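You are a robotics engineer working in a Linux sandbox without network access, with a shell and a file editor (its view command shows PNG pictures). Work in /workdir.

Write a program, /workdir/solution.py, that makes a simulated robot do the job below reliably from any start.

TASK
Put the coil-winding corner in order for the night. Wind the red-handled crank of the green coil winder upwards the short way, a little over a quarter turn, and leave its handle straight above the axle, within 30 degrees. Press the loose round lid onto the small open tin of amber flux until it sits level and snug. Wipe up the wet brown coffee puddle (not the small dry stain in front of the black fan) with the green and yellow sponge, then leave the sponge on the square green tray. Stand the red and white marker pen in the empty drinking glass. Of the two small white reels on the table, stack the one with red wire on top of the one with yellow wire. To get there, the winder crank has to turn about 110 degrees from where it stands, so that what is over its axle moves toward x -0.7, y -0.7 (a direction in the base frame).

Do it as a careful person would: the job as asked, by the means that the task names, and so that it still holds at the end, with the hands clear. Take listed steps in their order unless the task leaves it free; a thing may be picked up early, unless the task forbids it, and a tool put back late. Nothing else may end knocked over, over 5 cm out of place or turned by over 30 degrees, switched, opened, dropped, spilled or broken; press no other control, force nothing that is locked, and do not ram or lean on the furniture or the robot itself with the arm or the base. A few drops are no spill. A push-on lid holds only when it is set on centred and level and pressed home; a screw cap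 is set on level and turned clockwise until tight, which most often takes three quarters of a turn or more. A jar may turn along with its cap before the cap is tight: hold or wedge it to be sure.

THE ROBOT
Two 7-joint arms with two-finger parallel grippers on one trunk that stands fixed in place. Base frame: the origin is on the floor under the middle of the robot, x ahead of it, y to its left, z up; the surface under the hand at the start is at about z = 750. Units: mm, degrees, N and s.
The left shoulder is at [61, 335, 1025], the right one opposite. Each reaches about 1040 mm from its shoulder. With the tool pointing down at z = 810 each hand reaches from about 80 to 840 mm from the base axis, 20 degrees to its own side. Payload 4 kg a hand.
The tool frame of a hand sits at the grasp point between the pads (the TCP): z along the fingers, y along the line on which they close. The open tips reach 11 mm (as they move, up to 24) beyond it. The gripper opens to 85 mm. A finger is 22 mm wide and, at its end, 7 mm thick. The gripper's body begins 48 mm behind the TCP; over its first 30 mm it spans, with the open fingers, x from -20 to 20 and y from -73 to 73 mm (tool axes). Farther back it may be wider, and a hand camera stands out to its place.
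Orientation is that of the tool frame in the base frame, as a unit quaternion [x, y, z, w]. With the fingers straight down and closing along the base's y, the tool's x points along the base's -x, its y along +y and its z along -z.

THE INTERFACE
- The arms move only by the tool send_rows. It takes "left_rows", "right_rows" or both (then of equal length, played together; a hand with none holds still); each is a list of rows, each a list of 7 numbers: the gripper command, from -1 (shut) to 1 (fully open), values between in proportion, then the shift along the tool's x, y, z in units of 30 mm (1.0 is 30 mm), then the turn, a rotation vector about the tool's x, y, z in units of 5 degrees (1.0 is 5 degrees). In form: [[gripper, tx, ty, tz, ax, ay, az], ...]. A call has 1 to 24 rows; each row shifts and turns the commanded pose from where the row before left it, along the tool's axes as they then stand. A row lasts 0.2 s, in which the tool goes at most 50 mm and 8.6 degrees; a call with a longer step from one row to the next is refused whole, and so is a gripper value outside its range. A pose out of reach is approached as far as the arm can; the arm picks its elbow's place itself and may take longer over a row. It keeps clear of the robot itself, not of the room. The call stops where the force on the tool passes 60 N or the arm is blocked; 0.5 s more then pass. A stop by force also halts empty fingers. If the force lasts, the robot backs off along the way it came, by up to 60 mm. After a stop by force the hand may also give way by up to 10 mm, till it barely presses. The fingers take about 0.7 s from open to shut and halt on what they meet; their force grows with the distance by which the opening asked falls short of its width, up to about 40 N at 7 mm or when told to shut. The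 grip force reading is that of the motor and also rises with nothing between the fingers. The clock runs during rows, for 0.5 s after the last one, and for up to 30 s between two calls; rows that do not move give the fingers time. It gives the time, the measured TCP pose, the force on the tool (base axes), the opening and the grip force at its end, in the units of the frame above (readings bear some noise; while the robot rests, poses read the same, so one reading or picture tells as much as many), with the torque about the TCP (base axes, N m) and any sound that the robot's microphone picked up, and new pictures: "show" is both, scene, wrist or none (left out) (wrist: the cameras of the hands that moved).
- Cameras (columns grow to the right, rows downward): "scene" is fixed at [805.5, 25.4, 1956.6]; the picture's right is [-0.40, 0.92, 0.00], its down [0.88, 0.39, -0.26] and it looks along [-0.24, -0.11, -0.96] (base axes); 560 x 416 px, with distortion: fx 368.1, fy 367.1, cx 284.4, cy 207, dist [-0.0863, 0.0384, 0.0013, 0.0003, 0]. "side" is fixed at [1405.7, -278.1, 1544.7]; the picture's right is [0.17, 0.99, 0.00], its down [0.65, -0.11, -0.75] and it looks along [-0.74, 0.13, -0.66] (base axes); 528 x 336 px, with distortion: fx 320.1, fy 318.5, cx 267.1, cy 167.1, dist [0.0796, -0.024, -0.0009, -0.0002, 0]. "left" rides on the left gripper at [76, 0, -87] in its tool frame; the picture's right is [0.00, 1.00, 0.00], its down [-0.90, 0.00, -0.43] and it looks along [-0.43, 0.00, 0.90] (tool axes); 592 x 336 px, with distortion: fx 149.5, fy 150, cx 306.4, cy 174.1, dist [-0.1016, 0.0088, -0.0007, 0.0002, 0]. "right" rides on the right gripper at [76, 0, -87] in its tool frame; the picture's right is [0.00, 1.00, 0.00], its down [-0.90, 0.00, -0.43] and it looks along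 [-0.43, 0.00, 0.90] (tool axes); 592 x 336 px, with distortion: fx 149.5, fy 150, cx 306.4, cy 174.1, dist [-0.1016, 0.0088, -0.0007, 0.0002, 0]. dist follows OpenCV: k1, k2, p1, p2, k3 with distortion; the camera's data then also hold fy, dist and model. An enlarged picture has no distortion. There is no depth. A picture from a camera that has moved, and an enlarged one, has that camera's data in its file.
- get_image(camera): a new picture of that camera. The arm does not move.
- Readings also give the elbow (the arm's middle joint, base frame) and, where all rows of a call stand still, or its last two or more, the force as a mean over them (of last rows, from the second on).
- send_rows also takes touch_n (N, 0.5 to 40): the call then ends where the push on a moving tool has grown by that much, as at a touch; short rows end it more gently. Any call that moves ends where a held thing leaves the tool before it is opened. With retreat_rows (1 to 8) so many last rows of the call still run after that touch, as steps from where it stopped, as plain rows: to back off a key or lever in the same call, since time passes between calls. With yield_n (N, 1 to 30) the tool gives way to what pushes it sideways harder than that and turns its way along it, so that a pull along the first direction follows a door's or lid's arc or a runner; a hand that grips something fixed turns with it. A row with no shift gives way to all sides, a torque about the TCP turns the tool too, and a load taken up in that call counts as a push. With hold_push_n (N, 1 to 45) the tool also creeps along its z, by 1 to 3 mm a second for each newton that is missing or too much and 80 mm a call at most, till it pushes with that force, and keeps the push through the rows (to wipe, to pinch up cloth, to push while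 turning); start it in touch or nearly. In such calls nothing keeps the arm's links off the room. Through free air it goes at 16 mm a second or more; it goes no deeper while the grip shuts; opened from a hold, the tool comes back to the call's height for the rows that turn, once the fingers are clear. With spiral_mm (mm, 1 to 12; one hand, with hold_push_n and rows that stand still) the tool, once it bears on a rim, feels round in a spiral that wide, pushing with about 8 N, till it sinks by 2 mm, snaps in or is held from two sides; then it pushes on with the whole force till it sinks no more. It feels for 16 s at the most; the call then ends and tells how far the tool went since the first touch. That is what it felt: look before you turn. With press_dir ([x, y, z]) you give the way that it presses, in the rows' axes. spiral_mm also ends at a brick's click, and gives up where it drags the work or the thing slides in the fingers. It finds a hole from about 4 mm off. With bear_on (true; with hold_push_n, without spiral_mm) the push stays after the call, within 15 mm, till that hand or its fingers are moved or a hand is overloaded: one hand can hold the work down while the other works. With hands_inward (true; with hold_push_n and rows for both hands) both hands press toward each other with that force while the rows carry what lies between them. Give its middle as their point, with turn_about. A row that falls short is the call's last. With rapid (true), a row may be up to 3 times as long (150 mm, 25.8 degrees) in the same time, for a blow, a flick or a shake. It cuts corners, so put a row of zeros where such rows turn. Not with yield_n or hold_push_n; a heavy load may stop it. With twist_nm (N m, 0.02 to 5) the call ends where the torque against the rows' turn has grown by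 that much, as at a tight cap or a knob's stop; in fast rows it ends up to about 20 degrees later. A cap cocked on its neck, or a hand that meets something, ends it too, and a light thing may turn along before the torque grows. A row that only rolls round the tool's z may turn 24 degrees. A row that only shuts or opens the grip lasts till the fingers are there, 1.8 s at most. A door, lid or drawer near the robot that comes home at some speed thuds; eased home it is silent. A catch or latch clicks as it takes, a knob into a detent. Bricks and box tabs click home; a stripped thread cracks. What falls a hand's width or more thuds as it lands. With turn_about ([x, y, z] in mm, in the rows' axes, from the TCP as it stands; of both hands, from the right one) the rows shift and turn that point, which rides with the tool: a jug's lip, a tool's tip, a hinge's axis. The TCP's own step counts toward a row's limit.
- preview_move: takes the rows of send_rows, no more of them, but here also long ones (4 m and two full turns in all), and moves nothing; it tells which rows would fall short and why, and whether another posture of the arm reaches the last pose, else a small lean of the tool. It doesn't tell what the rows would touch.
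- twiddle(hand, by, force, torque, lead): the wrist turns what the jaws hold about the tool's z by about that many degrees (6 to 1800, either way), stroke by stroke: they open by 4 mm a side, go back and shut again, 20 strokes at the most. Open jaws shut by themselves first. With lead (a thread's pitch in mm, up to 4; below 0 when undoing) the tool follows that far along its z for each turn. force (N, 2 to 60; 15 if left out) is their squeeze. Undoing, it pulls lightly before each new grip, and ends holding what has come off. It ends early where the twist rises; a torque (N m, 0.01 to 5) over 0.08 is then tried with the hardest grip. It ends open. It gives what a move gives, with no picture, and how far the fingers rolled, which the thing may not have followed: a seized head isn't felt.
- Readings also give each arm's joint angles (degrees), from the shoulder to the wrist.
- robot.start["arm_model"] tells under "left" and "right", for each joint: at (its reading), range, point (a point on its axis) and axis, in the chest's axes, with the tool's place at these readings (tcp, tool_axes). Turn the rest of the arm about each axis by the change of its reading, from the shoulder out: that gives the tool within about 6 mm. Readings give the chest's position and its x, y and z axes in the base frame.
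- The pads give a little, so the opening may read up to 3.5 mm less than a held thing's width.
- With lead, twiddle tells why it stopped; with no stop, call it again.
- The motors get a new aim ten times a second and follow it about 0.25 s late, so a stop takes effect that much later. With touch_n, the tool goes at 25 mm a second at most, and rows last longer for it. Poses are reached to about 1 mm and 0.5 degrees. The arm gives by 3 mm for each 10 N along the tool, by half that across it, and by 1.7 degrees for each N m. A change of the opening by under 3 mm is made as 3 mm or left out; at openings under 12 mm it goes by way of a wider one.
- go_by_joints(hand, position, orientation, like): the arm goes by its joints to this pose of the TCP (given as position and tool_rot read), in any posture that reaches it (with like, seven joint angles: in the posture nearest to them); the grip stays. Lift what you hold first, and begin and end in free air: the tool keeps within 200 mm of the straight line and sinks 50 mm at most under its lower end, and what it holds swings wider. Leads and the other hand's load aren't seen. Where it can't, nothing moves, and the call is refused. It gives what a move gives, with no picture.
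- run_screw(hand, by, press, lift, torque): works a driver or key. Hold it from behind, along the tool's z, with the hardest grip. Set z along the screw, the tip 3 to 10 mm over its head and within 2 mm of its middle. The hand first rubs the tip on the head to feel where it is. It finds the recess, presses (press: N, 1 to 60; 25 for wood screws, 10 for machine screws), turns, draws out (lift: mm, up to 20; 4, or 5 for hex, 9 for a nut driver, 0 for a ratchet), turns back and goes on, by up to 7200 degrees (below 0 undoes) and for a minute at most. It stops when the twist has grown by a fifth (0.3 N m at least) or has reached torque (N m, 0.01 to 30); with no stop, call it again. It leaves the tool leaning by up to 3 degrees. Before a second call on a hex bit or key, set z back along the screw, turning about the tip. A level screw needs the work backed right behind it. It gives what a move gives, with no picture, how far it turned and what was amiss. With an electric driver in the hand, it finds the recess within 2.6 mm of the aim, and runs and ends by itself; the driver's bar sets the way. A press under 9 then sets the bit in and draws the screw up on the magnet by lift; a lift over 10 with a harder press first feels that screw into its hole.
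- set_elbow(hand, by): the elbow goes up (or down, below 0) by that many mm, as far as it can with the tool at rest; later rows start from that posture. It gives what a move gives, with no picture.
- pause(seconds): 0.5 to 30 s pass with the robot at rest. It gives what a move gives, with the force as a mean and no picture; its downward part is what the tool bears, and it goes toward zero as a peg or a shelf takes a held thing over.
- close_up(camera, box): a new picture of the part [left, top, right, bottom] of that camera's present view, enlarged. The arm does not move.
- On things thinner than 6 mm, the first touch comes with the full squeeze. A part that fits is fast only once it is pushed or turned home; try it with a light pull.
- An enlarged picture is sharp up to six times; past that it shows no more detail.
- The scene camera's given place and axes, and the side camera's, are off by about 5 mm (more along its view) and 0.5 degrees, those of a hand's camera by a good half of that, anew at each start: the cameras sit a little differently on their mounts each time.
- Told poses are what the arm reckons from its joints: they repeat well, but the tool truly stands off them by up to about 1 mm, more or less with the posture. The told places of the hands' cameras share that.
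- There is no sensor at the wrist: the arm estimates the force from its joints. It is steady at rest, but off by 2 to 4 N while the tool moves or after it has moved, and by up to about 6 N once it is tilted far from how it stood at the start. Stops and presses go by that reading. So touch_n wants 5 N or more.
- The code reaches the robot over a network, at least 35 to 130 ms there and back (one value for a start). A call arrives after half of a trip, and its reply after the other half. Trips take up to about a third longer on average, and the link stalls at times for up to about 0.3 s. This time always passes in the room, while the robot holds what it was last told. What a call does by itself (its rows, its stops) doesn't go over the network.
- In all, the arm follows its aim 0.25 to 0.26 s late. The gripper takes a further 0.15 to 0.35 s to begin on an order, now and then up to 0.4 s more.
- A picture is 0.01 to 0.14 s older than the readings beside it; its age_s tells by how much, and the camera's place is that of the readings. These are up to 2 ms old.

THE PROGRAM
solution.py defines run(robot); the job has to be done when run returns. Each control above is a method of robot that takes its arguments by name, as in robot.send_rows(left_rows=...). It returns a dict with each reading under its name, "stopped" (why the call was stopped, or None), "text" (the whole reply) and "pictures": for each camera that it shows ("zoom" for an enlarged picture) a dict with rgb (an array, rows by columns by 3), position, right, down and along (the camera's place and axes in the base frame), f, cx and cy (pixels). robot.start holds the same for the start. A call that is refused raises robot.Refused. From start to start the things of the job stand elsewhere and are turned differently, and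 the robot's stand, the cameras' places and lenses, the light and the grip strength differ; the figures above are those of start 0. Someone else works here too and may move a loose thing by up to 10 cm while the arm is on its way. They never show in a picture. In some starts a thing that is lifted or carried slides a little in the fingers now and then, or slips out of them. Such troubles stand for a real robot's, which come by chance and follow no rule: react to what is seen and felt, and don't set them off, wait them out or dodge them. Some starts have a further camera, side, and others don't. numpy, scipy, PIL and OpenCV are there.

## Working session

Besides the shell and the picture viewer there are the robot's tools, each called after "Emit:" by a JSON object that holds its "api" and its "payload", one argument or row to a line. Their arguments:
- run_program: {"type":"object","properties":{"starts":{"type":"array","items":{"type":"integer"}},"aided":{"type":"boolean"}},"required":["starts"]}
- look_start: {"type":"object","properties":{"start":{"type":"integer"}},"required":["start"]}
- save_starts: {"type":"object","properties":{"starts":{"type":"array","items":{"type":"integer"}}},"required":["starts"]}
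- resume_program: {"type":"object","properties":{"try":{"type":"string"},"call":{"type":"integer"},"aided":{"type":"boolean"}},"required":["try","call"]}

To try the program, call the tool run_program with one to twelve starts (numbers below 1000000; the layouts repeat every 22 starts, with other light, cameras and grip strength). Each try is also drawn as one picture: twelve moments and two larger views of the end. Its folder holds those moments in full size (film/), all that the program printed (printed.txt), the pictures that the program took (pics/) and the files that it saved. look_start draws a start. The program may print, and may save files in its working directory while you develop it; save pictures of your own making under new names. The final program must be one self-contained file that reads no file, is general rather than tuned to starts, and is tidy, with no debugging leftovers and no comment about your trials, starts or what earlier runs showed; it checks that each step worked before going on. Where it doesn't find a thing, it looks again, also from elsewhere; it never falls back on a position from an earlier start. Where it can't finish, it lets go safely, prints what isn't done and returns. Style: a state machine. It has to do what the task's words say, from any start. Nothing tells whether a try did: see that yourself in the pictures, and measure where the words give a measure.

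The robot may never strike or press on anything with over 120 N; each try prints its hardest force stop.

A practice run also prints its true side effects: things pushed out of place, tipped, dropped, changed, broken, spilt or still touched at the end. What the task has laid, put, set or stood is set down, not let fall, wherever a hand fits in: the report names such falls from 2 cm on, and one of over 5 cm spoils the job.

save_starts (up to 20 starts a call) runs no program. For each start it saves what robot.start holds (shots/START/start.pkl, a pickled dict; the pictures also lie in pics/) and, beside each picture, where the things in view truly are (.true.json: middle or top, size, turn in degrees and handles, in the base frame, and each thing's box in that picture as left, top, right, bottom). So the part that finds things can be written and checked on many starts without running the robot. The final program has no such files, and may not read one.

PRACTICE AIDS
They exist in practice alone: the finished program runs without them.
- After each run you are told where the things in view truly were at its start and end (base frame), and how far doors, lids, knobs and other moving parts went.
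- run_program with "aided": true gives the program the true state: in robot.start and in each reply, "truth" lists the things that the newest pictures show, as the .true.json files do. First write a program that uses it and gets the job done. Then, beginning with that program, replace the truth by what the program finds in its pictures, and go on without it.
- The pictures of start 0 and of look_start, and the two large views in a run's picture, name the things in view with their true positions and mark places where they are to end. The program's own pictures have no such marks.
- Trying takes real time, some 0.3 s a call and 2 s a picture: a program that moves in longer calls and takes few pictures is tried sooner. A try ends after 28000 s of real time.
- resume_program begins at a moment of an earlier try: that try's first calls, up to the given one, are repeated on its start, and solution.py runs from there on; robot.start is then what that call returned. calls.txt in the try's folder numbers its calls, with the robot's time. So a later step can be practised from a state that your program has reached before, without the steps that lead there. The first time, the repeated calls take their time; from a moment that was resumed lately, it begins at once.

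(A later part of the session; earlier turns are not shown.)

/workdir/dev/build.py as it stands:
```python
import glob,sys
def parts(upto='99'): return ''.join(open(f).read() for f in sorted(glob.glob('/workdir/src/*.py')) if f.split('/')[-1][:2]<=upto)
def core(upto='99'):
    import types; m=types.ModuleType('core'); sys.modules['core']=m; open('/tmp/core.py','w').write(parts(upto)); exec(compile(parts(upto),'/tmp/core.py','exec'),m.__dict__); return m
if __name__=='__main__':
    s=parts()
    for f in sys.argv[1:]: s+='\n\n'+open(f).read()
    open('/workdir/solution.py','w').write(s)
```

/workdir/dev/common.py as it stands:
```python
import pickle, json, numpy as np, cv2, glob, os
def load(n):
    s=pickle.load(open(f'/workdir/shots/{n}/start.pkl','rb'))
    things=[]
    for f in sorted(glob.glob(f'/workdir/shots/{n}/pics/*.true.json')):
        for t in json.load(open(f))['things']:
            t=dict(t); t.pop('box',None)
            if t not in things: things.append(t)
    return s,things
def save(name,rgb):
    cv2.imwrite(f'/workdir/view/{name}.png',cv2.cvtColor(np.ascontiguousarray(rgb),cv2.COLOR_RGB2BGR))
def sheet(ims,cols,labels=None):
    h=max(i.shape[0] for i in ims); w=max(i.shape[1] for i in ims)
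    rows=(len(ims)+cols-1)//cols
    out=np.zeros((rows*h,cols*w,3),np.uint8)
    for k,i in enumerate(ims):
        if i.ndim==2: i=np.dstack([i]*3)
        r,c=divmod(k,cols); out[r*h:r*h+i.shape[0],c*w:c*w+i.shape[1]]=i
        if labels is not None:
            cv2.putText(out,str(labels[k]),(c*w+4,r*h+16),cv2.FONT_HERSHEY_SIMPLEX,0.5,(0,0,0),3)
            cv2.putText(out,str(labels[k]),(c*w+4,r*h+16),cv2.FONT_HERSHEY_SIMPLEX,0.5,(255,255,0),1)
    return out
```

```bash
cd /workdir; cat src/55_eyes.py src/50_cameras.py
```

```text
# ---------------------------------------------------------------- keeping track of the things

IN_SIGHT = 0.25
# What a match must be worth. The winder has more parts than its look tells of, and the sponge has soft edges;
# a pen that has moved along itself still matches its old place fairly well.
Bars = namedtuple("Bars", "good sure sure_outline")
BARS = dict.fromkeys(LOOKS, Bars(0.42, 0.6, 0.6)) | dict.fromkeys(REELS, Bars(0.48, 0.56, 0.6)) | {
    "winder": Bars(0.3, 0.46, 0.28), "tray": Bars(0.42, 0.65, 0.5), "sponge": Bars(0.42, 0.58, 0.42), "pen": Bars(0.58, 0.7, 0.6)}


def is_good(name, match):
    """Whether a match is good enough to follow a thing by. But for its print, the lid is much like the open tin."""
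    return match.share > IN_SIGHT and match.worth > BARS[name].good and (name != "lid" or match.colour > 0.5)


def is_sure(name, match):
    """Whether a match in an enlarged picture is too good to be one with something else."""
    return is_good(name, match) and match.worth > BARS[name].sure and match.outline > BARS[name].sure_outline


def shift_between(name, a, b):
    """How far a thing moves from one pose to another."""
    points = KINDS[name].middle[None] if is_round_from_above(name, a) else KINDS[name].points
    return np.linalg.norm(placed(a, points) - placed(b, points), axis=1).max()


class Eyes:
    """Keeps what is known about the bench in step with what the cameras show."""

    def __init__(self, link, hands, bench):
        self.hands, self.bench = hands, bench
        self.overhead = Camera(link, "scene")
        self.cameras = {hand: Camera(link, hand.side, hand) for hand in hands}
        self.spots = table_grid(8.0)
        self.aligned = False
        self.spill_zone = None
        self.wanted = list(LOOKS)
        self.doubtful = []
        self.ruled_out = []
        self.redness = dict.fromkeys(REELS, 0.0)

    def in_reach(self, spots):
        return np.any([np.linalg.norm(spots - hand.linkage.shoulder, axis=-1) < 1000 for hand in self.hands], 0)

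    def missing(self):
        held = [hand.load.name for hand in self.hands if hand.load]
        return [name for name in self.wanted if name not in self.bench.poses and name not in held]

    def let_be(self, *names):
        """Stops keeping track of things that are finished with."""
        self.wanted = [name for name in self.wanted if name not in names]

    def has_found_all(self):
        return not self.missing() and self.spill_zone is not None

    def sight(self, camera, name=None):
        """A test of which points a camera sees, past the arms and the things other than the named one."""
        eye, hand, solids = camera.pose.p, camera.hand, self.bench.room(name, "glass").solids
        solids += [solid for other in self.hands if other is not hand for solid in other.solids()]

        def in_sight(points):
            hidden = hidden_by(solids, eye, points)
            if hand:
                load = hand.load if hand.load and hand.load.name != name else None
                hidden |= hidden_by_hand(camera.mount.p, (points - hand.pose.p) @ hand.pose.R, hand.width, load)
            return ~hidden

        return in_sight

    # -- from afar

    def get_bearings(self):
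        for camera in self.cameras.values():
            camera.calibrate()
        self.glance_round()

    def glance_round(self):
        for camera in self.cameras.values():
            near = np.linalg.norm(self.spots - camera.pose.p, axis=-1) < 800
            if view := camera.view(self.spots[near & self.in_reach(self.spots)], 0.8):
                self.bench.clutter.carve(view)

    def survey(self):
        """Takes stock from above, and notes which things need a closer look."""
        bench, camera = self.bench, self.overhead
        view = camera.view(self.spots[self.in_reach(self.spots)], 0.36)
        if not self.aligned:
            self.align(view)
            self.glance_round()
        self.doubtful = [name for name in self.wanted if name in bench.poses and not self.is_still_there(name, view)]
        for name in [name for name in self.doubtful if name != "winder" and not bench.is_over_home(name)]:
            bench.forget(name)
            self.doubtful.remove(name)
        self.look_for_missing(camera, view)
        if self.spill_zone is not None:
            self.note_wet_places(camera, view)
        self.note_clutter(view)

    def note_clutter(self, view):
        clutter = self.bench.clutter
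        clutter.carve(view)
        clutter.leave_out(hidden_by(self.bench.room().solids, self.overhead.pose.p, clutter.spots, 8.0))
        clutter.settle()

    def align(self, view):
        """Corrects the fixed camera, and this view of it, by the hands' cameras, which tell places more truly."""
        pairs = []
        for name in self.missing():
            self.look_for(name, self.overhead, view)
        for name, pose in self.bench.poses.items():
            match = self.close_look(name, self.best_camera(name), 26.0)
            if match.worth > 0.55 and match.share > 0.75:
                pairs.append((pose.p, match.pose.p))
        if pairs:
            self.overhead.align(*np.array(pairs).swapaxes(0, 1))
        view.camera, self.aligned = self.overhead.pose, True
        self.bench.poses.clear()
        self.redness = dict.fromkeys(REELS, 0.0)

    def best_camera(self, name):
        points = self.bench.landmarks(name)

        def worth(camera):
            seen = points[self.sight(camera, name)(points)]
            return len(camera.places_in_picture(seen)) / len(points) - np.linalg.norm(points[0] - camera.pose.p) / 1000

        return max(self.cameras.values(), key=worth)

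    def is_still_there(self, name, view):
        """Whether the view shows a thing where it is thought to be. A hidden thing counts as unmoved, but for the crank."""
        pose = self.bench.poses[name]
        match = self.fit_near(name, pose, view, self.sight(self.overhead, name), 5.0)
        if match.share < 0.5:
            return name != "winder"
        if name == "winder":
            crank = find_crank(view, match.pose, self.bench.crank)
            return crank is not None and abs(wrap(crank - self.bench.crank)) < 8
        return is_good(name, match) and apart(middle_of(name, pose), middle_of(name, match.pose)) < 7

    def look_about(self, hand, place):
        """Looks for all that is missing around a place, with a hand's camera."""
        camera = self.cameras[hand]
        if view := camera.view(self.spots[np.linalg.norm(self.spots - at_height(place, TABLE), axis=-1) < 280], 0.5):
            self.look_for_missing(camera, view)
            self.note_clutter(view)

    def look_for_missing(self, camera, view):
        for name in self.missing():
            if self.look_for(name, camera, view) and self.bench.is_over_home(name):
                self.doubtful.append(name)
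        if self.spill_zone is None:
            spots = table_grid(3.0)
            puddle = find_puddle(view, spots, self.in_reach(spots) & self.sight(camera)(spots))
            if len(puddle):
                self.bench.wet = puddle
                self.spill_zone = table_grid(2.0, puddle.min(0) - 60, puddle.max(0) + 60)
                self.bench.clutter.leave_out(spatial.KDTree(puddle).query(self.bench.clutter.spots, distance_upper_bound=15)[0] < 15)

    def look_for(self, name, camera, view, reaches=(170.0, np.inf)):
        """Searches a view for a thing, and checks the best matches in enlarged pictures. Returns whether it is found."""
        for match in self.candidates(name, camera, view, reaches):
            if is_good(name, match):
                self.bench.poses[name] = match.pose
                match = self.close_look(name, camera)
                if is_sure(name, match):
                    self.bench.poses[name] = match.pose
                    return True
                del self.bench.poses[name]
        return False

    def candidates(self, name, camera, view, reaches):
        """Matches for a thing: first those near where it was last seen, and the one at its home."""
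        bench, in_sight = self.bench, self.sight(camera, name)
        if name == "sponge" and "tray" not in bench.poses:
            return  # The tray would pass for the sponge.
        free = self.in_reach(self.spots)
        for solid in bench.room(name).solids + [drum(place, 22, 200) for other, place in self.ruled_out if other == name]:
            free &= solid_distance(solid, self.spots + 5 * UP) > 6
        last = bench.last_seen.get(name)
        for reach in reaches if last is not None else [np.inf]:
            near = last is None or np.linalg.norm(self.spots - at_height(last, TABLE), axis=-1) < reach
            yield from search(view, name, self.spots, free & near, in_sight)[:3]
            if last is not None and HOMES.get(name) in bench.poses:
                yield self.fit_at_home(name, view, in_sight)

    # -- from close by

    def fit_near(self, name, pose, view, in_sight, play):
        """Matches a thing near a pose. Flat on the table it can only slide and turn; otherwise it may also lean."""
        spin = 0 if is_round_from_above(name, pose) or abs(pose.R[2, 0]) > 0.7 else min(play, 3 if name == "winder" else 10)
        spans = (play, play, 0, 0, 0, spin) if lies_flat(name, pose) else (play, play, 4, 6, 6, spin)
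        return fit(view, LOOKS[name], pose, spans, in_sight, Pose(middle_of(name, pose), np.eye(3)))

    def fit_at_home(self, name, view, in_sight):
        poses = home_poses(self.bench, name)
        starts = [among(poses, i) for i in range(2 if name == "sponge" else 1)]
        if name == "pen":
            pivot = standing(self.bench.poses["glass"].p, z=TABLE + 55)
            starts += [chained(Pose(pivot.p, turn(2, yaw) @ turn(1, lean)), chained(inverted(pivot), starts[0]))
                       for yaw in range(0, 360, 30) for lean in (18, 32)]
        return best_fit(view, LOOKS[name], starts, (10, 10, 5, 10, 10, 15 * (name == "sponge")), in_sight)

    def close_view(self, name, camera, margin):
        return camera.close_up(np.vstack([solid_points(solid) for solid in self.bench.solids(name)]), margin)

    def close_look(self, name, camera, play=11.0):
        """Matches a thing in an enlarged picture of the place where it is thought to be."""
        bench, at_home = self.bench, self.bench.is_over_home(name)
        view = self.close_view(name, camera, play + (25 if name == "pen" and at_home else 6))
        if view is None:
            return NO_MATCH
        in_sight = self.sight(camera, name)
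        match = self.fit_near(name, bench.poses[name], view, in_sight, play)
        if at_home and match.share > IN_SIGHT and not is_good(name, match):
            match = self.fit_at_home(name, view, in_sight)
        if name in bench.dropped and match.share > IN_SIGHT and match.outline < 0.75:
            starts = tumbled_poses(name, bench.poses[name], camera.pose.p)
            other = best_fit(view, LOOKS[name], starts, (10, 10, 6, 9, 9, 10), in_sight)
            match = other if other.worth > match.worth + 0.08 else match
        if name == "sponge" and at_home and is_good(name, match) and not shows_long_edges(view, match.pose, in_sight):
            return Match(match.pose, share=match.share)
        if name in REELS and is_sure(name, match):
            self.redness[name] += redness(view, match.pose, in_sight)
        return match

    def with_crank(self, match, camera):
        """Reads the crank's angle, and matches the winder again with its handle.

        Seen from above, the angle shows well only near the top; elsewhere the expected one stands if it fits.
        """
        bench, view = self.bench, self.close_view("winder", camera, 17.0)
        crank = find_crank(view, match.pose, bench.crank)
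        if crank is None:
            raise Setback("the crank's handle is not to be seen")
        if abs(crank) < 45 or abs(wrap(crank - bench.crank)) > 16:
            bench.crank = crank
        return fit(view, LOOKS["winder"] + handle_look(bench.crank), match.pose, (5, 5, 0, 0, 0, 2), self.sight(camera, "winder"))

    def relocate(self, name, hand):
        """Looks at a thing with a hand's camera, and returns how far it has moved. A hidden thing counts as unmoved."""
        bench, camera = self.bench, self.cameras[hand]
        was = bench.poses[name]
        match = self.close_look(name, camera)
        if match.share <= IN_SIGHT:
            return 0.0
        if name == "winder" and is_good(name, match):
            match = self.with_crank(match, camera)
        if is_good(name, match):
            bench.poses[name] = match.pose
            return shift_between(name, was, match.pose)
        bench.forget(name)
        view = camera.view(self.spots[np.linalg.norm(self.spots - at_height(was.p, TABLE), axis=-1) < 170], 0.8)
        if view and self.look_for(name, camera, view, [130.0]):
            return np.inf
        self.ruled_out.append((name, bench.last_seen[name]))
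        raise Setback(f"the {name} is not where it was")

    def look_in_hand(self, hand):
        """Finds out how the load sits between the fingers, which leave it free to slide and to swing between them."""
        camera, tool, name = self.cameras[hand], hand.pose, hand.load.name
        pose, in_sight = chained(tool, hand.load.pose), self.sight(camera, name)
        points = placed(pose, KINDS[name].points)
        match = fit(camera.close_up(points, 10.0), HELD_LOOKS[name], pose, (4, 1.5, 3, 1, 4, 1), in_sight, tool)
        if match.worth < 0.6:
            starts = [chained(tool, chained(Pose(np.array([x, 0.0, z]), turn(1, swing)), hand.load.pose))
                      for x in (-16, 0, 16) for z in (-8, 4, 16, 28) for swing in range(-90, 91, 15)]
            other = best_fit(camera.close_up(points, 35.0), HELD_LOOKS[name], starts, (9, 1.5, 7, 2, 9, 2), in_sight, tool)
            match = other if other.worth > match.worth + 0.1 else match
        if is_good(name, match):
            hand.load = Load(name, chained(inverted(tool), match.pose))

    def tell_reels_apart(self):
        """Gives each reel the name that its wire has shown. Returns whether that is clear."""
        red, yellow = (self.redness[name] for name in REELS)
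        if yellow > red:
            self.redness = dict(zip(REELS, (yellow, red)))
            self.bench.poses.update(zip(REELS, [self.bench.poses[name] for name in reversed(REELS)]))
        return abs(red - yellow) > 0.08

    def note_wet_places(self, camera, view=None):
        """Looks where the table is still wet. What is hidden stays as it was."""
        zone = self.spill_zone
        if view := view or camera.view(zone, 0.7):
            was_wet = spatial.KDTree(self.bench.wet).query(zone, distance_upper_bound=1.9)[0] < 1.9
            wet = np.where(view.shows(zone) & self.sight(camera)(zone), view.read(view.colour("coffee"), zone) > 0.5, was_wet)
            self.bench.wet = zone[ndimage.binary_opening(wet, np.ones((2, 2)))]


# ---------------------------------------------------------------- cameras

def table_grid(step, low=(160, -1250), high=(1080, 1250)):
    x, y = np.meshgrid(np.arange(low[0], high[0], step), np.arange(low[1], high[1], step), indexing="ij")
    return np.dstack([x, y, np.full(x.shape, TABLE)])


class Camera:
    """A camera of the robot. `mount` is its pose in the room or, if it rides on a hand, in the tool frame."""

    def __init__(self, link, name, hand=None):
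        picture = link.robot.start["pictures"][name]
        self.link, self.name, self.hand = link, name, hand
        self.size = np.array(picture["rgb"].shape[1::-1])
        self.lens = np.array([[picture["f"], 0, picture["cx"]], [0, picture.get("fy", picture["f"]), picture["cy"]], [0, 0, 1]])
        self.distortion = np.array(picture.get("dist", np.zeros(5)), float)
        self.table = table_tones(picture["rgb"])
        told = Pose(np.array(picture["position"]), np.column_stack([picture[axis] for axis in ("right", "down", "along")]))
        self.mount = chained(inverted(hand.pose), told) if hand else told

    @property
    def pose(self):
        return chained(self.hand.pose, self.mount) if self.hand else self.mount

    def places_in_picture(self, points):
        """Where those of the points show that are in the camera's field, as shares of the picture's width and height."""
        local = (points.reshape(-1, 3) - self.pose.p) @ self.pose.R
        local = local[np.hypot(local[:, 0], local[:, 1]) < 2.2 * local[:, 2]]
        if not len(local):
            return np.zeros((0, 2))
        places = cv2.projectPoints(local, np.zeros(3), np.zeros(3), self.lens, self.distortion)[0][:, 0] / self.size
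        return places[((places > 0) & (places < 1)).all(1)]

    def enlarged(self, corner, side):
        box = np.concatenate([corner * self.size, (corner + side) * self.size]).round().astype(int)
        picture = self.link.call("close_up", camera=self.name, box=box.tolist())["pictures"]["zoom"]
        return View(tones_of(picture["rgb"]) - self.table, self.pose, picture["f"], (picture["cx"] - 0.5, picture["cy"] - 0.5))

    def view(self, points, tile=1.0):
        """A view of these points, put together from enlargements of at most the share `tile` of the picture, or None."""
        places = self.places_in_picture(points)
        if not len(places):
            return None
        middle, extent = (places.min(0) + places.max(0)) / 2, np.ptp(places, axis=0)
        side = np.clip(extent.max(), 1 / 6, tile)
        rest = np.maximum(extent - side, 0)
        offsets = [np.linspace(-length / 2, length / 2, int(np.ceil(length / side / 0.92)) + 1) for length in rest]
        corners = [np.clip(middle + offset - side / 2, 0, 1 - side) for offset in np.array(list(product(*offsets)))]
        return stitched([self.enlarged(corner, side) for corner in corners
                         if (np.abs(places - corner - side / 2) <= side / 2 + 0.01).all(1).any()])

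    def close_up(self, points, margin):
        return self.view(points[:, None] + margin * AXES)

    def calibrate(self):
        """Corrects the mount of a hand's camera by where it shows the open fingers."""
        pose, pads = self.hand.pose, pad_look(self.hand.width)
        view = self.close_up(placed(pose, outline_points(pads)), 9.0)
        match = fit(view, pads, pose, (5, 5, 5, 0, 0, 0), pivot=pose)
        if match.outline > 0.4:
            self.mount = shifted(self.mount, (pose.p - match.pose.p) @ pose.R)

    def align(self, seen, true):
        """Corrects the mount of a fixed camera, given where it has shown some points and where they truly are."""
        def slopes(mount, points):
            local = (points - mount.p) @ mount.R
            return local[:, :2] / local[:, 2:]

        def moved(move):
            return chained(self.mount, Pose(move[:3], Rotation.from_rotvec(move[3:], degrees=True).as_matrix()))

        def misfits(move):
            off = (slopes(moved(move), true) - slopes(self.mount, seen)) * np.linalg.norm(true - self.mount.p, axis=1, keepdims=True)
            return np.concatenate([off.ravel() / 2.0, move / [6, 6, 12, 0.6, 0.6, 0.6]])

        self.mount = moved(optimize.least_squares(misfits, np.zeros(6), loss="soft_l1").x)


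class Clutter:
    """How high other things may stand on each spot of the table: up to where a picture has shown bare wood behind them."""

    CELL, TALLEST = 5.0, 190.0

    def __init__(self):
        self.spots = table_grid(self.CELL)
        self.heights = np.full(self.spots.shape[:2], self.TALLEST)
        self.field = None

    def carve(self, view):
        bare = view.bare_table()
        for height in np.arange(0.0, self.TALLEST, self.CELL):
            self.heights[(view.read(bare, self.spots + height * UP) > 0.6) & (self.heights > height)] = height

    def leave_out(self, spots):
        """Clears spots that are known to hold something else."""
        self.heights[spots] = 0.0

    def settle(self):
        """Works out the distances from the clutter as it is now known."""
        free = np.arange(0.0, self.TALLEST + 60, self.CELL) >= self.heights[..., None]
        self.field = ((ndimage.distance_transform_edt(free) - 1) * self.CELL).astype(np.float32)

    def distance(self, points):
        if self.field is None:
            return points[..., 2] - TABLE - self.TALLEST
        cells = (points - self.spots[0, 0]) / self.CELL
        nearest = np.clip(cells, 0, np.array(self.field.shape) - 1)
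        inside = ndimage.map_coordinates(self.field, nearest.reshape(-1, 3).T, order=1).reshape(points.shape[:-1])
        return inside + np.maximum(cells - nearest, 0)[..., 2] * self.CELL
```

```bash
cd /workdir/dev; python3 build.py hooks.py drops.py; cat lg.sh; cat t26.py; cp -r ../src ../bak/src_1005
```

```text
#!/bin/bash
# the notable lines of the logs of a run
for d in /workdir/runs/$1*; do echo "== $(basename $d)"; grep -E "DROP|BAD|REJECTED|>>|!|END|search|not still|multi|PRESS|swing|lowered|missing \['|align|redness \[[^]]*\]$" $d/log.txt | grep -v "far " | grep -vE "^\[[0-9]+\] survey missing \[\]|heard: snap" | cut -c1-150 | tr '\n' '|' | sed 's/  */ /g'; echo; done
import glob,pickle,sys,numpy as np,cv2
from common import *
ims=[];names=[]
for f in sorted(glob.glob(f'/workdir/runs/{sys.argv[1]}*/first.pkl')):
    F=pickle.load(open(f,'rb'))
    if 'winder' not in F['poses']: continue
    p,R=F['poses']['winder']; u,v=np.meshgrid(np.arange(330,-330,-4.),np.arange(200,-1000,-4.),indexing='ij')
    g=p+np.dstack([u,v,0*u])@R.T; i=((g[...,:2]-[160,-1250])/5).round().astype(int).clip(0,[183,499])
    ims.append(cv2.applyColorMap((F['heights'][i[...,0],i[...,1]].astype(float)*255/190).astype(np.uint8),cv2.COLORMAP_VIRIDIS)[...,::-1].copy()); names.append(f.split('/')[3][9:])
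save('z',sheet(ims,4,names))
```

Emit:
{"api": "run_program", "payload": {
  "starts": [68,70,72,75,77,80],
  "aided": true
}}

```text
start 68: the program ran to its end; ended at 631 s after 487 calls; force stops 0; side effects: wire reel red tipped; wire reel yellow was pushed out of place; picture: runs/019_start68/film.png
truly, at the start (base frame, mm): winder crank middle [561.0, 297.0, 839.0], turned to 70.0 degrees (shut 0.0, open 360.0); flux tin middle [707.0, -292.0, 761.0], turned 162.0 degrees; sponge middle [587.0, 50.0, 766.0]; pin tray middle [731.0, -153.0, 760.0], turned -159.0 degrees; marker pen middle [885.0, -460.0, 759.0], turned 60.0 degrees; rinsing glass middle [878.0, -301.0, 796.0], turned -110.0 degrees; wire reel middle [395.0, 93.0, 768.0], turned -72.0 degrees; wire reel middle [496.0, 207.0, 768.0], turned 123.0 degrees; flux tin lid middle [573.0, -134.0, 754.0], turned -45.0 degrees; copper wire spool middle [673.0, 331.0, 812.0], turned to 0.0 degrees (shut 0.0, open 360.0); fan rotor middle [768.0, 146.0, 842.0], turned to 0.0 degrees (shut 0.0, open 360.0)
truly, at the end (base frame, mm): winder crank middle [549.0, 285.0, 862.0], turned to 179.5 degrees (shut 0.0, open 360.0); flux tin middle [707.0, -292.0, 761.0], turned 162.0 degrees; sponge middle [728.0, -154.0, 768.0]; pin tray middle [728.0, -154.0, 760.0], turned -159.0 degrees; marker pen middle [927.0, -342.0, 760.0], turned 86.0 degrees; rinsing glass middle [878.0, -301.0, 796.0], turned -110.0 degrees; wire reel middle [491.0, 72.0, 804.0], turned -30.0 degrees; wire reel middle [491.0, 73.0, 768.0], turned 97.0 degrees; alcohol dispenser middle [615.0, 502.0, 793.0], turned -45.0 degrees; copper wire spool middle [673.0, 331.0, 812.0], turned to 26.4 degrees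 (shut 0.0, open 360.0)
truly, parts that move: winder crank turns from 0 (shut) to 360 (open) degrees: 70 at the start, 69.9 to 179.5 on the way, 179.5 at the end; copper wire spool turns from 0 (shut) to 360 (open) degrees: 0 at the start, 0 to 26.4 on the way, 26.4 at the end; fan rotor turns from 0 (shut) to 360 (open) degrees: 0 at the start, 0 to 0 on the way, 0 at the end; counter reset button slides from 0 (shut) to 2 (open) mm: -0 at the start, -0 to -0 on the way, -0 at the end; fume fan switch turns from 8 (shut) to -8 (open) degrees: 8 at the start, 8 to 8 on the way, 8 at the end; soldering station heater switch turns from 8 (shut) to -8 (open) degrees: 8 at the start, 8 to 8 on the way, 8 at the end; heat dial turns from -120 (shut) to 120 (open) degrees: -60 at the start, -60 to -60 on the way, -60 at the end; volts dial turns from -120 (shut) to 120 (open) degrees: 0 at the start, 0 to 0 on the way, 0 at the end
SET_LID: the lid slipped out of the fingers
LEAVE_SPONGE: the sponge slipped out of the fingers
STAND_PEN: the pen slipped out of the fingers
TAKE_PEN: no hand can get at the pen
TAKE_PEN: no hand can get at the pen
TAKE_PEN: no hand can get at the pen
TAKE_PEN: no hand can get at the pen
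TAKE_PEN: no hand can get at the pen
TAKE_PEN: no hand can get at the pen
STACK_REEL: the red reel slipped out of the fingers
STACK_REEL: the left hand cannot get at the yellow reel
Not done: stand the pen in the glass

start 70: the program ran to its end; ended at 789 s after 551 calls; force stops 0; side effects: marker on the floor; picture: runs/019_start70/film.png
truly, at the start (base frame, mm): winder crank middle [490.0, 297.0, 839.0], turned to 70.0 degrees (shut 0.0, open 360.0); flux tin middle [645.0, -117.0, 761.0], turned -146.0 degrees; sponge middle [515.0, 68.0, 766.0]; pin tray middle [597.0, -216.0, 760.0], turned -132.0 degrees; marker pen middle [708.0, -220.0, 759.0], turned -136.0 degrees; rinsing glass middle [796.0, -292.0, 796.0], turned -92.0 degrees; wire reel middle [271.0, 23.0, 768.0], turned -125.0 degrees; wire reel middle [367.0, 124.0, 768.0], turned 66.0 degrees; counter reset button middle [470.0, 301.0, 876.0], slid to -0.0 (shut 0.0, open 2.0); flux tin lid middle [502.0, -134.0, 754.0], turned -45.0 degrees; copper wire spool middle [602.0, 331.0, 812.0], turned to 0.0 degrees (shut 0.0, open 360.0); fan rotor middle [697.0, 146.0, 842.0], turned to 0.0 degrees (shut 0.0, open 360.0); fume fan switch middle [663.0, 112.0, 780.0], turned to 8.0 degrees (shut 8.0, open -8.0); fume fan middle [689.0, 138.0, 829.0], turned -45.0 degrees; fume fan cord middle [663.0, 348.0, 762.0]; soldering iron cord middle [733.0, -80.0, 757.0]
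truly, at the end (base frame, mm): winder crank middle [481.0, 288.0, 862.0], turned to 167.9 degrees (shut 0.0, open 360.0); flux tin middle [647.0, -114.0, 761.0], turned -146.0 degrees; sponge middle [599.0, -216.0, 768.0]; pin tray middle [598.0, -216.0, 760.0], turned -133.0 degrees; marker pen middle [260.0, -460.0, 10.0], turned 108.0 degrees; rinsing glass middle [796.0, -292.0, 796.0], turned -92.0 degrees; wire reel middle [368.0, 123.0, 804.0], turned -108.0 degrees; wire reel middle [367.0, 124.0, 768.0], turned 66.0 degrees; counter reset button middle [470.0, 301.0, 876.0], slid to -0.0 (shut 0.0, open 2.0); alcohol dispenser middle [544.0, 502.0, 793.0], turned -45.0 degrees; copper wire spool middle [602.0, 331.0, 812.0], turned to 23.8 degrees (shut 0.0, open 360.0); fume fan plug middle [685.0, 500.0, 795.0], turned -45.0 degrees; fume fan cord middle [663.0, 348.0, 762.0]
truly, parts that move: winder crank turns from 0 (shut) to 360 (open) degrees: 70 at the start, 69.5 to 168.1 on the way, 167.9 at the end; counter reset button slides from 0 (shut) to 2 (open) mm: -0 at the start, -0 to -0 on the way, -0 at the end; copper wire spool turns from 0 (shut) to 360 (open) degrees: 0 at the start, 0 to 23.8 on the way, 23.8 at the end; fan rotor turns from 0 (shut) to 360 (open) degrees: 0 at the start, 0 to 0 on the way, 0 at the end; fume fan switch turns from 8 (shut) to -8 (open) degrees: 8 at the start, 8 to 8 on the way, 8 at the end; soldering station heater switch turns from 8 (shut) to -8 (open) degrees: 8 at the start, 8 to 8 on the way, 8 at the end; heat dial turns from -120 (shut) to 120 (open) degrees: -60 at the start, -60 to -60 on the way, -60 at the end; volts dial turns from -120 (shut) to 120 (open) degrees: 0 at the start, 0 to 0 on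 the way, 0 at the end
SET_LID: the lid slipped out of the fingers
TAKE_LID: no hand can get at the lid
LEAVE_SPONGE: the sponge slipped out of the fingers
STAND_PEN: the pen slipped out of the fingers
TAKE_PEN: the pen has not been found
TAKE_PEN: the pen has not been found
TAKE_PEN: the pen has not been found
TAKE_PEN: the pen has not been found
TAKE_PEN: the pen has not been found
TAKE_PEN: the pen has not been found
STACK_REEL: the red reel slipped out of the fingers
Not done: stand the pen in the glass

start 72: the program ran to its end; ended at 589 s after 413 calls; force stops 0; side effects: none; picture: runs/019_start72/film.png
truly, at the start (base frame, mm): winder crank middle [525.0, 261.0, 839.0], turned to 70.0 degrees (shut 0.0, open 360.0); flux tin middle [590.0, -75.0, 761.0], turned 56.0 degrees; sponge middle [540.0, 10.0, 766.0]; pin tray middle [716.0, -192.0, 760.0], turned -148.0 degrees; marker pen middle [846.0, -365.0, 759.0], turned 55.0 degrees; rinsing glass middle [926.0, -397.0, 796.0], turned -127.0 degrees; wire reel middle [320.0, 26.0, 768.0], turned 42.0 degrees; wire reel middle [361.0, 122.0, 768.0], turned 145.0 degrees; counter reset button middle [505.0, 265.0, 876.0], slid to -0.0 (shut 0.0, open 2.0); flux tin lid middle [537.0, -169.0, 754.0], turned -45.0 degrees; copper wire spool middle [638.0, 296.0, 812.0], turned to 0.0 degrees (shut 0.0, open 360.0); fan rotor middle [733.0, 111.0, 842.0], turned to 0.0 degrees (shut 0.0, open 360.0); alcohol dispenser middle [580.0, 467.0, 793.0], turned -45.0 degrees
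truly, at the end (base frame, mm): winder crank middle [514.0, 250.0, 862.0], turned to 177.6 degrees (shut 0.0, open 360.0); flux tin middle [590.0, -74.0, 761.0], turned 56.0 degrees; sponge middle [713.0, -196.0, 768.0]; pin tray middle [713.0, -194.0, 760.0], turned -148.0 degrees; marker pen middle [925.0, -397.0, 829.0], turned -23.0 degrees; rinsing glass middle [926.0, -397.0, 796.0], turned -127.0 degrees; wire reel middle [360.0, 122.0, 804.0], turned 53.0 degrees; wire reel middle [361.0, 122.0, 768.0], turned 145.0 degrees; counter reset button middle [505.0, 265.0, 876.0], slid to -0.0 (shut 0.0, open 2.0); alcohol dispenser middle [580.0, 467.0, 793.0], turned -45.0 degrees; copper wire spool middle [638.0, 296.0, 812.0], turned to 24.9 degrees (shut 0.0, open 360.0); fume fan plug middle [720.0, 465.0, 795.0], turned -45.0 degrees
truly, parts that move: winder crank turns from 0 (shut) to 360 (open) degrees: 70 at the start, 70 to 177.6 on the way, 177.6 at the end; counter reset button slides from 0 (shut) to 2 (open) mm: -0 at the start, -0 to -0 on the way, -0 at the end; copper wire spool turns from 0 (shut) to 360 (open) degrees: 0 at the start, 0 to 24.9 on the way, 24.9 at the end; fan rotor turns from 0 (shut) to 360 (open) degrees: 0 at the start, 0 to 0 on the way, 0 at the end; fume fan switch turns from 8 (shut) to -8 (open) degrees: 8 at the start, 8 to 8 on the way, 8 at the end; soldering station heater switch turns from 8 (shut) to -8 (open) degrees: 8 at the start, 8 to 8 on the way, 8 at the end; soldering station power switch turns from 8 (shut) to -8 (open) degrees: 8 at the start, 8 to 8 on the way, 8 at the end; heat dial turns from -120 (shut) to 120 (open) degrees: -60 at the start, -60 to -60 on the way, -60 at the end
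SET_LID: the lid slipped out of the fingers
SET_LID: the lid slipped out of the fingers
LEAVE_SPONGE: the sponge slipped out of the fingers
STAND_PEN: the pen slipped out of the fingers
STACK_REEL: the red reel slipped out of the fingers

start 75: the program ran to its end; ended at 536 s after 366 calls; force stops 0; side effects: none; picture: runs/019_start75/film.png
truly, at the start (base frame, mm): winder crank middle [561.0, 226.0, 839.0], turned to 70.0 degrees (shut 0.0, open 360.0); flux tin middle [677.0, -120.0, 761.0], turned 125.0 degrees; sponge middle [605.0, -23.0, 766.0]; pin tray middle [729.0, -249.0, 760.0], turned 9.0 degrees; marker pen middle [854.0, -500.0, 759.0], turned -117.0 degrees; rinsing glass middle [936.0, -381.0, 796.0], turned -47.0 degrees; wire reel middle [484.0, 99.0, 768.0], turned -40.0 degrees; wire reel middle [324.0, 17.0, 768.0], turned -101.0 degrees; counter reset button middle [541.0, 230.0, 876.0], slid to -0.0 (shut 0.0, open 2.0); flux tin lid middle [573.0, -205.0, 754.0], turned -45.0 degrees
truly, at the end (base frame, mm): winder crank middle [549.0, 214.0, 862.0], turned to 182.2 degrees (shut 0.0, open 360.0); flux tin middle [679.0, -119.0, 761.0], turned 124.0 degrees; sponge middle [729.0, -247.0, 768.0]; pin tray middle [730.0, -249.0, 760.0], turned 9.0 degrees; marker pen middle [935.0, -379.0, 829.0], turned -137.0 degrees; rinsing glass middle [936.0, -381.0, 796.0], turned -47.0 degrees; wire reel middle [325.0, 18.0, 804.0], turned 13.0 degrees; wire reel middle [324.0, 18.0, 768.0], turned -101.0 degrees; alcohol dispenser middle [615.0, 432.0, 793.0], turned -45.0 degrees; counter reset button middle [541.0, 230.0, 876.0], slid to -0.0 (shut 0.0, open 2.0)
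truly, parts that move: winder crank turns from 0 (shut) to 360 (open) degrees: 70 at the start, 70 to 182.2 on the way, 182.2 at the end; counter reset button slides from 0 (shut) to 2 (open) mm: -0 at the start, -0 to -0 on the way, -0 at the end; copper wire spool turns from 0 (shut) to 360 (open) degrees: 0 at the start, 0 to 26.2 on the way, 26.2 at the end; fan rotor turns from 0 (shut) to 360 (open) degrees: 0 at the start, 0 to 0 on the way, 0 at the end; fume fan switch turns from 8 (shut) to -8 (open) degrees: 8 at the start, 8 to 8 on the way, 8 at the end; soldering station heater switch turns from 8 (shut) to -8 (open) degrees: 8 at the start, 8 to 8 on the way, 8 at the end; heat dial turns from -120 (shut) to 120 (open) degrees: -60 at the start, -60 to -60 on the way, -60 at the end; soldering station power switch turns from 8 (shut) to -8 (open) degrees: 8 at the start, 8 to 8 on the way, 8 at the end
SET_LID: the lid slipped out of the fingers
LEAVE_SPONGE: the sponge slipped out of the fingers
STAND_PEN: the pen slipped out of the fingers
STACK_REEL: the red reel slipped out of the fingers

start 77: the program ran to its end; ended at 418 s after 334 calls; force stops 0; side effects: wire reel red tipped; picture: runs/019_start77/film.png
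truly, at the start (base frame, mm): winder crank middle [490.0, 296.0, 839.0], turned to 70.0 degrees (shut 0.0, open 360.0); flux tin middle [445.0, -87.0, 761.0], turned -127.0 degrees; sponge middle [494.0, 45.0, 766.0]; pin tray middle [654.0, -155.0, 760.0], turned 24.0 degrees; marker pen middle [722.0, -387.0, 759.0], turned -48.0 degrees; rinsing glass middle [792.0, -339.0, 796.0], turned 166.0 degrees; wire reel middle [443.0, 161.0, 768.0], turned -116.0 degrees; wire reel middle [268.0, 105.0, 768.0], turned 49.0 degrees; counter reset button middle [470.0, 301.0, 876.0], slid to -0.0 (shut 0.0, open 2.0); copper wire spool middle [602.0, 331.0, 812.0], turned to 0.0 degrees (shut 0.0, open 360.0); flux tin lid middle [502.0, -134.0, 754.0], turned -45.0 degrees; fan rotor middle [697.0, 146.0, 842.0], turned to 0.0 degrees (shut 0.0, open 360.0); fume fan middle [689.0, 138.0, 829.0], turned -45.0 degrees; fume fan cord middle [663.0, 348.0, 762.0]; fume fan switch middle [663.0, 112.0, 780.0], turned to 8.0 degrees (shut 8.0, open -8.0); alcohol dispenser middle [544.0, 502.0, 793.0], turned -45.0 degrees
truly, at the end (base frame, mm): winder crank middle [478.0, 285.0, 862.0], turned to 181.2 degrees (shut 0.0, open 360.0); flux tin middle [444.0, -86.0, 761.0], turned -127.0 degrees; sponge middle [655.0, -154.0, 768.0]; pin tray middle [655.0, -154.0, 760.0], turned 24.0 degrees; marker pen middle [797.0, -329.0, 822.0], turned -122.0 degrees; rinsing glass middle [792.0, -339.0, 796.0], turned 166.0 degrees; wire reel middle [268.0, 106.0, 804.0], turned -38.0 degrees; wire reel middle [268.0, 105.0, 768.0], turned 49.0 degrees; counter reset button middle [470.0, 301.0, 876.0], slid to -0.0 (shut 0.0, open 2.0); alcohol dispenser middle [544.0,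 502.0, 793.0], turned -45.0 degrees; copper wire spool middle [602.0, 331.0, 812.0], turned to 26.8 degrees (shut 0.0, open 360.0); fume fan plug middle [685.0, 500.0, 795.0], turned -45.0 degrees; fume fan cord middle [663.0, 348.0, 762.0]
truly, parts that move: winder crank turns from 0 (shut) to 360 (open) degrees: 70 at the start, 69.9 to 181.2 on the way, 181.2 at the end; counter reset button slides from 0 (shut) to 2 (open) mm: -0 at the start, -0 to -0 on the way, -0 at the end; copper wire spool turns from 0 (shut) to 360 (open) degrees: 0 at the start, 0 to 26.8 on the way, 26.8 at the end; fan rotor turns from 0 (shut) to 360 (open) degrees: 0 at the start, 0 to 0 on the way, 0 at the end; fume fan switch turns from 8 (shut) to -8 (open) degrees: 8 at the start, 8 to 8 on the way, 8 at the end; soldering station heater switch turns from 8 (shut) to -8 (open) degrees: 8 at the start, 8 to 8 on the way, 8 at the end; heat dial turns from -120 (shut) to 120 (open) degrees: -60 at the start, -60 to -60 on the way, -60 at the end; volts dial turns from -120 (shut) to 120 (open) degrees: 0 at the start, 0 to 0 on the way, 0 at the end
SET_LID: the lid slipped out of the fingers
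LEAVE_SPONGE: the sponge slipped out of the fingers
TAKE_PEN: the pen slipped out of the fingers
STAND_PEN: the pen slipped out of the fingers
STACK_REEL: the red reel slipped out of the fingers

start 80: the program ran to its end; ended at 439 s after 334 calls; force stops 0; side effects: none; picture: runs/019_start80/film.png
truly, at the start (base frame, mm): winder crank middle [561.0, 296.0, 839.0], turned to 70.0 degrees (shut 0.0, open 360.0); flux tin middle [633.0, -32.0, 761.0], turned -133.0 degrees; sponge middle [587.0, 49.0, 766.0]; pin tray middle [715.0, -182.0, 760.0], turned -48.0 degrees; marker pen middle [882.0, -397.0, 759.0], turned 178.0 degrees; rinsing glass middle [915.0, -280.0, 796.0], turned 134.0 degrees; wire reel middle [663.0, 87.0, 768.0], turned -31.0 degrees; wire reel middle [498.0, 433.0, 768.0], turned -69.0 degrees; counter reset button middle [541.0, 301.0, 876.0], slid to -0.0 (shut 0.0, open 2.0); flux tin lid middle [573.0, -134.0, 754.0], turned -45.0 degrees; copper wire spool middle [673.0, 331.0, 812.0], turned to 0.0 degrees (shut 0.0, open 360.0); fan rotor middle [768.0, 146.0, 842.0], turned to 0.0 degrees (shut 0.0, open 360.0); fume fan switch middle [734.0, 112.0, 780.0], turned to 8.0 degrees (shut 8.0, open -8.0); fume fan middle [760.0, 138.0, 829.0], turned -45.0 degrees
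truly, at the end (base frame, mm): winder crank middle [549.0, 284.0, 862.0], turned to 183.2 degrees (shut 0.0, open 360.0); flux tin middle [634.0, -32.0, 761.0], turned -132.0 degrees; sponge middle [712.0, -183.0, 768.0]; pin tray middle [713.0, -183.0, 760.0], turned -48.0 degrees; marker pen middle [904.0, -276.0, 822.0], turned 158.0 degrees; rinsing glass middle [915.0, -280.0, 796.0], turned 134.0 degrees; wire reel middle [498.0, 433.0, 804.0], turned 70.0 degrees; wire reel middle [498.0, 433.0, 768.0], turned -69.0 degrees; counter reset button middle [541.0, 301.0, 876.0], slid to -0.0 (shut 0.0, open 2.0); alcohol dispenser middle [615.0, 502.0, 793.0], turned -45.0 degrees; copper wire spool middle [673.0, 331.0, 812.0], turned to 26.6 degrees (shut 0.0, open 360.0)
truly, parts that move: winder crank turns from 0 (shut) to 360 (open) degrees: 70 at the start, 69.8 to 183.2 on the way, 183.2 at the end; counter reset button slides from 0 (shut) to 2 (open) mm: -0 at the start, -0 to -0 on the way, -0 at the end; copper wire spool turns from 0 (shut) to 360 (open) degrees: 0 at the start, 0 to 26.6 on the way, 26.6 at the end; fan rotor turns from 0 (shut) to 360 (open) degrees: 0 at the start, 0 to 0 on the way, 0 at the end; fume fan switch turns from 8 (shut) to -8 (open) degrees: 8 at the start, 8 to 8 on the way, 8 at the end; soldering station heater switch turns from 8 (shut) to -8 (open) degrees: 8 at the start, 8 to 8 on the way, 8 at the end; heat dial turns from -120 (shut) to 120 (open) degrees: -60 at the start, -60 to -60 on the way, -60 at the end; soldering station power switch turns from 8 (shut) to -8 (open) degrees: 8 at the start, 8 to 8 on the way, 8 at the end
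SET_LID: the lid slipped out of the fingers
LEAVE_SPONGE: the sponge slipped out of the fingers
STAND_PEN: the pen slipped out of the fingers
STACK_REEL: the red reel slipped out of the fingers
```

```bash
cd /workdir/dev; bash lg.sh 019 | cut -c1-2600; python3 t26.py 019
```

```text
== 019_start68
align 4 [0.6, -2.0, 3.2] 0.54| DROP lid from 42 at [670.0, -267.0, 797.0] home 43| >> SET_LID: the lid slipped out of the fingers| search lid scene [670.0, -266.0, 763.0] 22| lowered lid -5.3 snap| DROP sponge from 52 at [696.0, -165.0, 818.0] home 36| >> LEAVE_SPONGE: the sponge slipped out of the fingers| search sponge scene [704.0, -165.0, 750.0] 40| lowered sponge -1.9 snap| DROP pen from 109 at [925.0, -319.0, 889.0] home 52| >> STAND_PEN: the pen slipped out of the fingers| search pen scene [925.0, -344.0, 750.0] 54| >> TAKE_PEN: no hand can get at the pen| >> TAKE_PEN: no hand can get at the pen| >> TAKE_PEN: no hand can get at the pen| >> TAKE_PEN: no hand can get at the pen| >> TAKE_PEN: no hand can get at the pen| >> TAKE_PEN: no hand can get at the pen| redness [0.25, -0.25]| DROP red reel from 70 at [448.0, 188.0, 839.0] home 53| >> STACK_REEL: the red reel slipped out of the fingers| 73 check red reel s w0.70 o0.55 c1.00 s1.00 e[-3.9, 0.3, 0.0] tilt90 REJECTED [386.0, 169.0, 779.0]| search red reel scene [494.0, 207.0, 754.0] 75| redness [0.57, -0.53]| 82 look yellow reel l w0.04 o0.05 c0.01 s1.00 e[89.6, 36.4, -11.0] tilt90 BAD| search yellow reel left [389.0, 169.0, 779.0] 84| >> STACK_REEL: the left hand cannot get at the yellow reel| search red reel scene [488.0, 73.0, 750.0] 88| redness [0.34, 0.56]| lowered red reel 0.0 snap| >> Not done: stand the pen in the glass|END t=630 real=1261 cpu=236 ['stand the pen in the glass']|
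== 019_start70
align 4 [0.9, 0.5, 5.5] 0.1| DROP lid from 54 at [631.0, -167.0, 809.0] home 52| >> SET_LID: the lid slipped out of the fingers| search lid scene [626.0, -168.0, 750.0] 24| >> TAKE_LID: no hand can get at the lid| lowered lid -3.6 | PRESS| DROP sponge from 55 at [565.0, -255.0, 821.0] home 51| >> LEAVE_SPONGE: the sponge slipped out of the fingers| search sponge scene [565.0, -251.0, 781.0] 43| lowered sponge -3.7 snap| DROP pen from 117 at [772.0, -309.0, 933.0] home 29| ! 322.6 ['heard: thud'] | >> STAND_PEN: the pen slipped out of the fingers| 56 check pen s w0.60 o0.46 c0.89 s1.00 e[424.1, 1015.9, 749.0] tilt126 REJECTED [685.0, 556.0, 750.0]| search pen scene False 57|[330] survey missing ['pen'] doubts [] wet 0 redness [-0.11, 0.18]| search pen left False 58| search pen right False 59| search pen left False 60| search pen right False 61| search pen right False 62| search pen left False 63| search pen left False 64| search pen right False 65| search pen left False 66| >> TAKE_PEN: the pen has not been found| search pen scene False 67|[439] survey missing ['pen'] doubts [] wet 0 redness [-0.11, 0.18]| search pen left False 68| search pen right False 69| search pen right False 70| search pen right False 71| search pen right False 72| search pen left False 73| search pen left False 74| search pen right False 75| search pen left False 76| >> TAKE_PEN: the pen has not been found| search pen scene False 77|[530] survey missing ['pen'] doubts [] wet 0 redness [-0.11, 0.18]| search pen left False 78| search pen right False 79| search pen right False 80| 81 check pen r w0.32 o0.48 c0.00 s1.00 e[534.1, 155.4, 817.7] tilt126 REJECTED [799.0, -292.0, 833.0]| 82 check pen r w0.32 o0.48 c0.00 s1.00 e[534.9, 156.3, 816.8] tilt126 REJECTED [799.0, -292.0, 833.0]| search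 pen right False 83| search pen right False 84| search pen left False 85| search pen left False 86| search pen right False 87| search pen left False 88| >> TAKE_PEN: the pen has not been found| search pen scene False 89|[623] survey missing ['pen'] doubts [] wet 0 redness [-0.11, 0.18]| >> TAKE_PEN: the pen has not been found| search pen scene False 90|[633] survey missing ['pen'] doubts [] wet 0 redness [-0.11, 0.18]| >> TAKE_PEN: the pen has not been found| search pen scene False 91|[642] survey missing ['pen'] doubts [] wet 0 redness [-0.11, 0.18]| >> TAKE_PEN: the pen has not been found| search pen scene False 92|[653] survey missing ['pen'] doubts [] wet 0 redness [-0.11, 0.18]| redness [-0.32, 0.4]| DROP red reel from 57 at [350.0, 127.0, 825.0] home 19| >> STACK_REEL: the red reel slipped out 
== 019_start72
align 5 [-1.6, 4.2, -7.1] 0.43| 8 check tray s w0.60 o0.41 c0.99 s1.00 e[0.4, -2.4, 0.0] REJECTED [716.0, -194.0, 750.0]| 9 check tray s w0.60 o0.40 c0.99 s1.00 e[0.4, -2.4, 0.0] REJECTED [716.0, -194.0, 750.0]| 10 check tray s w0.60 o0.41 c0.99 s1.00 e[0.3, -2.6, -0.0] REJECTED [710.0, -198.0, 750.0]| search tray scene False 11| search sponge scene False 12|[8] survey missing ['tray', 'sponge'] doubts [] wet 799 redness [-0.07, 0.05]| 19 check tray l w0.54 o0.43 c0.76 s1.00 e[-13.8, 18.2, 0.0] REJECTED [704.0, -175.0, 750.0]| search tray left False 20| search sponge left False 21| search tray right [717.0, -194.0, 750.0] 23| search sponge right [541.0, 8.0, 750.0] 25| DROP lid from 48 at [529.0, -85.0, 802.0] home 62| >> SET_LID: the lid slipped out of the fingers| search lid scene [531.0, -85.0, 750.0] 32| >> SET_LID: the lid slipped out of the fingers| search lid scene [588.0, -75.0, 750.0] 40| lowered lid -4.7 | PRESS| DROP sponge from 49 at [701.0, -202.0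, 815.0] home 17| >> LEAVE_SPONGE: the sponge slipped out of the fingers| search sponge scene [710.0, -197.0, 753.0] 60| lowered sponge -3.4 snap| DROP pen from 121 at [884.0, -375.0, 938.0] home 47| ! 389.6 ['heard: thud'] | >> STAND_PEN: the pen slipped out of the fingers| search pen scene [838.0, -341.0, 750.0] 75| lowered pen -0.4 snap thud| redness [-0.29, 0.27]| DROP red reel from 68 at [327.0, 69.0, 837.0] home 62| >> STACK_REEL: the red reel slipped out of the fingers| search red reel scene [329.0, 68.0, 750.0] 89| redness [0.78, -0.51]| lowered red reel -0.9 snap thud|END t=588 real=1083 cpu=188 []|
== 019_start75
align 5 [2.8, 0.1, 3.7] 0.45| DROP lid from 47 at [675.0, -181.0, 802.0] home 60| >> SET_LID: the lid slipped out of the fingers| search lid scene [674.0, -182.0, 765.0] 22| lowered lid -3.9 | PRESS| DROP sponge from 55 at [678.0, -257.0, 821.0] home 52| >> LEAVE_SPONGE: the sponge slipped out of the fingers| search sponge scene [677.0, -259.0, 773.0] 39| lowered sponge -4.0 snap| DROP pen from 123 at [912.0, -373.0, 929.0] home 27| >> STAND_PEN: the pen slipped out of the fingers| search pen scene [902.0, -516.0, 750.0] 52| lowered pen 5.5 snap| redness [0.37, -0.43]| DROP red reel from 64 at [328.0, 32.0, 832.0] home 17| >> STACK_REEL: the red reel slipped out of the fingers| not still there: pen w0.51 o0.27 c1.00 s1.00| search red reel scene [309.0, 43.0, 750.0] 67| redness [0.53, -0.91]| lowered red reel -0.8 snap| not still there: pen w0.49 o0.24 c1.00 s1.00|END t=536 real=979 cpu=182 []|
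== 019_start77
align 4 [-0.7, -0.5, -6.5] 0.39| DROP lid from 47 at [460.0, -96.0, 802.0] home 19| >> SET_LID: the lid slipped out of the fingers| search lid scene [468.0, -100.0, 761.0] 24| lowered lid -5.2 snap| DROP sponge from 55 at [605.0, -175.0, 821.0] home 53| >> LEAVE_SPONGE: the sponge slipped out of the fingers| search sponge scene [601.0, -176.0, 774.0] 41| lowered sponge -4.3 snap| >> TAKE_PEN: the pen slipped out of the fingers| search pen scene [720.0, -385.0, 750.0] 52| DROP pen from 124 at [779.0, -350.0, 942.0] home 18| ! 305.5 ['heard: thud'] | >> STAND_PEN: the pen slipped out of the fingers| search pen scene [788.0, -331.0, 830.0] 58| redness [0.23, -0.22]| DROP red reel from 119 at [304.0, 117.0, 887.0] home 38| ! 361.6 ['heard: thud'] | >> STACK_REEL: the red reel slipped out of the fingers| search red reel scene [405.0, 144.0, 750.0] 66| redness [0.96, -0.45]| lowered red reel -0.6 snap thud thud|END t=417 real=793 cpu=124 []|
== 019_start80
align 3 [0.1, 0.2, 0.6] 0.39| DROP lid from 54 at [667.0, -70.0, 808.0] home 52| >> SET_LID: the lid slipped out of the fingers| search lid scene [657.0, -58.0, 750.0] 25| lowered lid -3.9 snap| DROP sponge from 53 at [690.0, -204.0, 819.0] home 34| >> LEAVE_SPONGE: the sponge slipped out of the fingers| 41 check sponge s w0.00 o0.00 c0.00 s0.73 e[-1.0, -17.5, -14.0] REJECTED [695.0, -215.0, 750.0]| search sponge scene [715.0, -175.0, 799.0] 43| 44 look sponge r w0.00 o0.00 c0.00 s1.00 e[18.3, 5.2, 34.4] BAD| 45 check sponge r w0.48 o0.34 c0.76 s0.74 e[-27.4, -0.1, -14.0] REJECTED [667.0, -196.0, 750.0]| search sponge right [692.0, -200.0, 767.0] 47| lowered sponge -3.8 snap| DROP pen from 124 at [903.0, -297.0, 939.0] home 21| >> STAND_PEN: the pen slipped out of the fingers| search pen scene [911.0, -271.0,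 831.0] 61| redness [0.22, -0.26]| ! 360.1 [] stopped in row 4 (left hand): the held thing left the tool; the commanded pose is now the | >> STACK_REEL: the red reel slipped out of the fingers| search red reel scene [648.0, 97.0, 750.0] 69| redness [0.9, -0.49]| lowered red reel -0.9 snap|END t=438 real=801 cpu=121 []|
```

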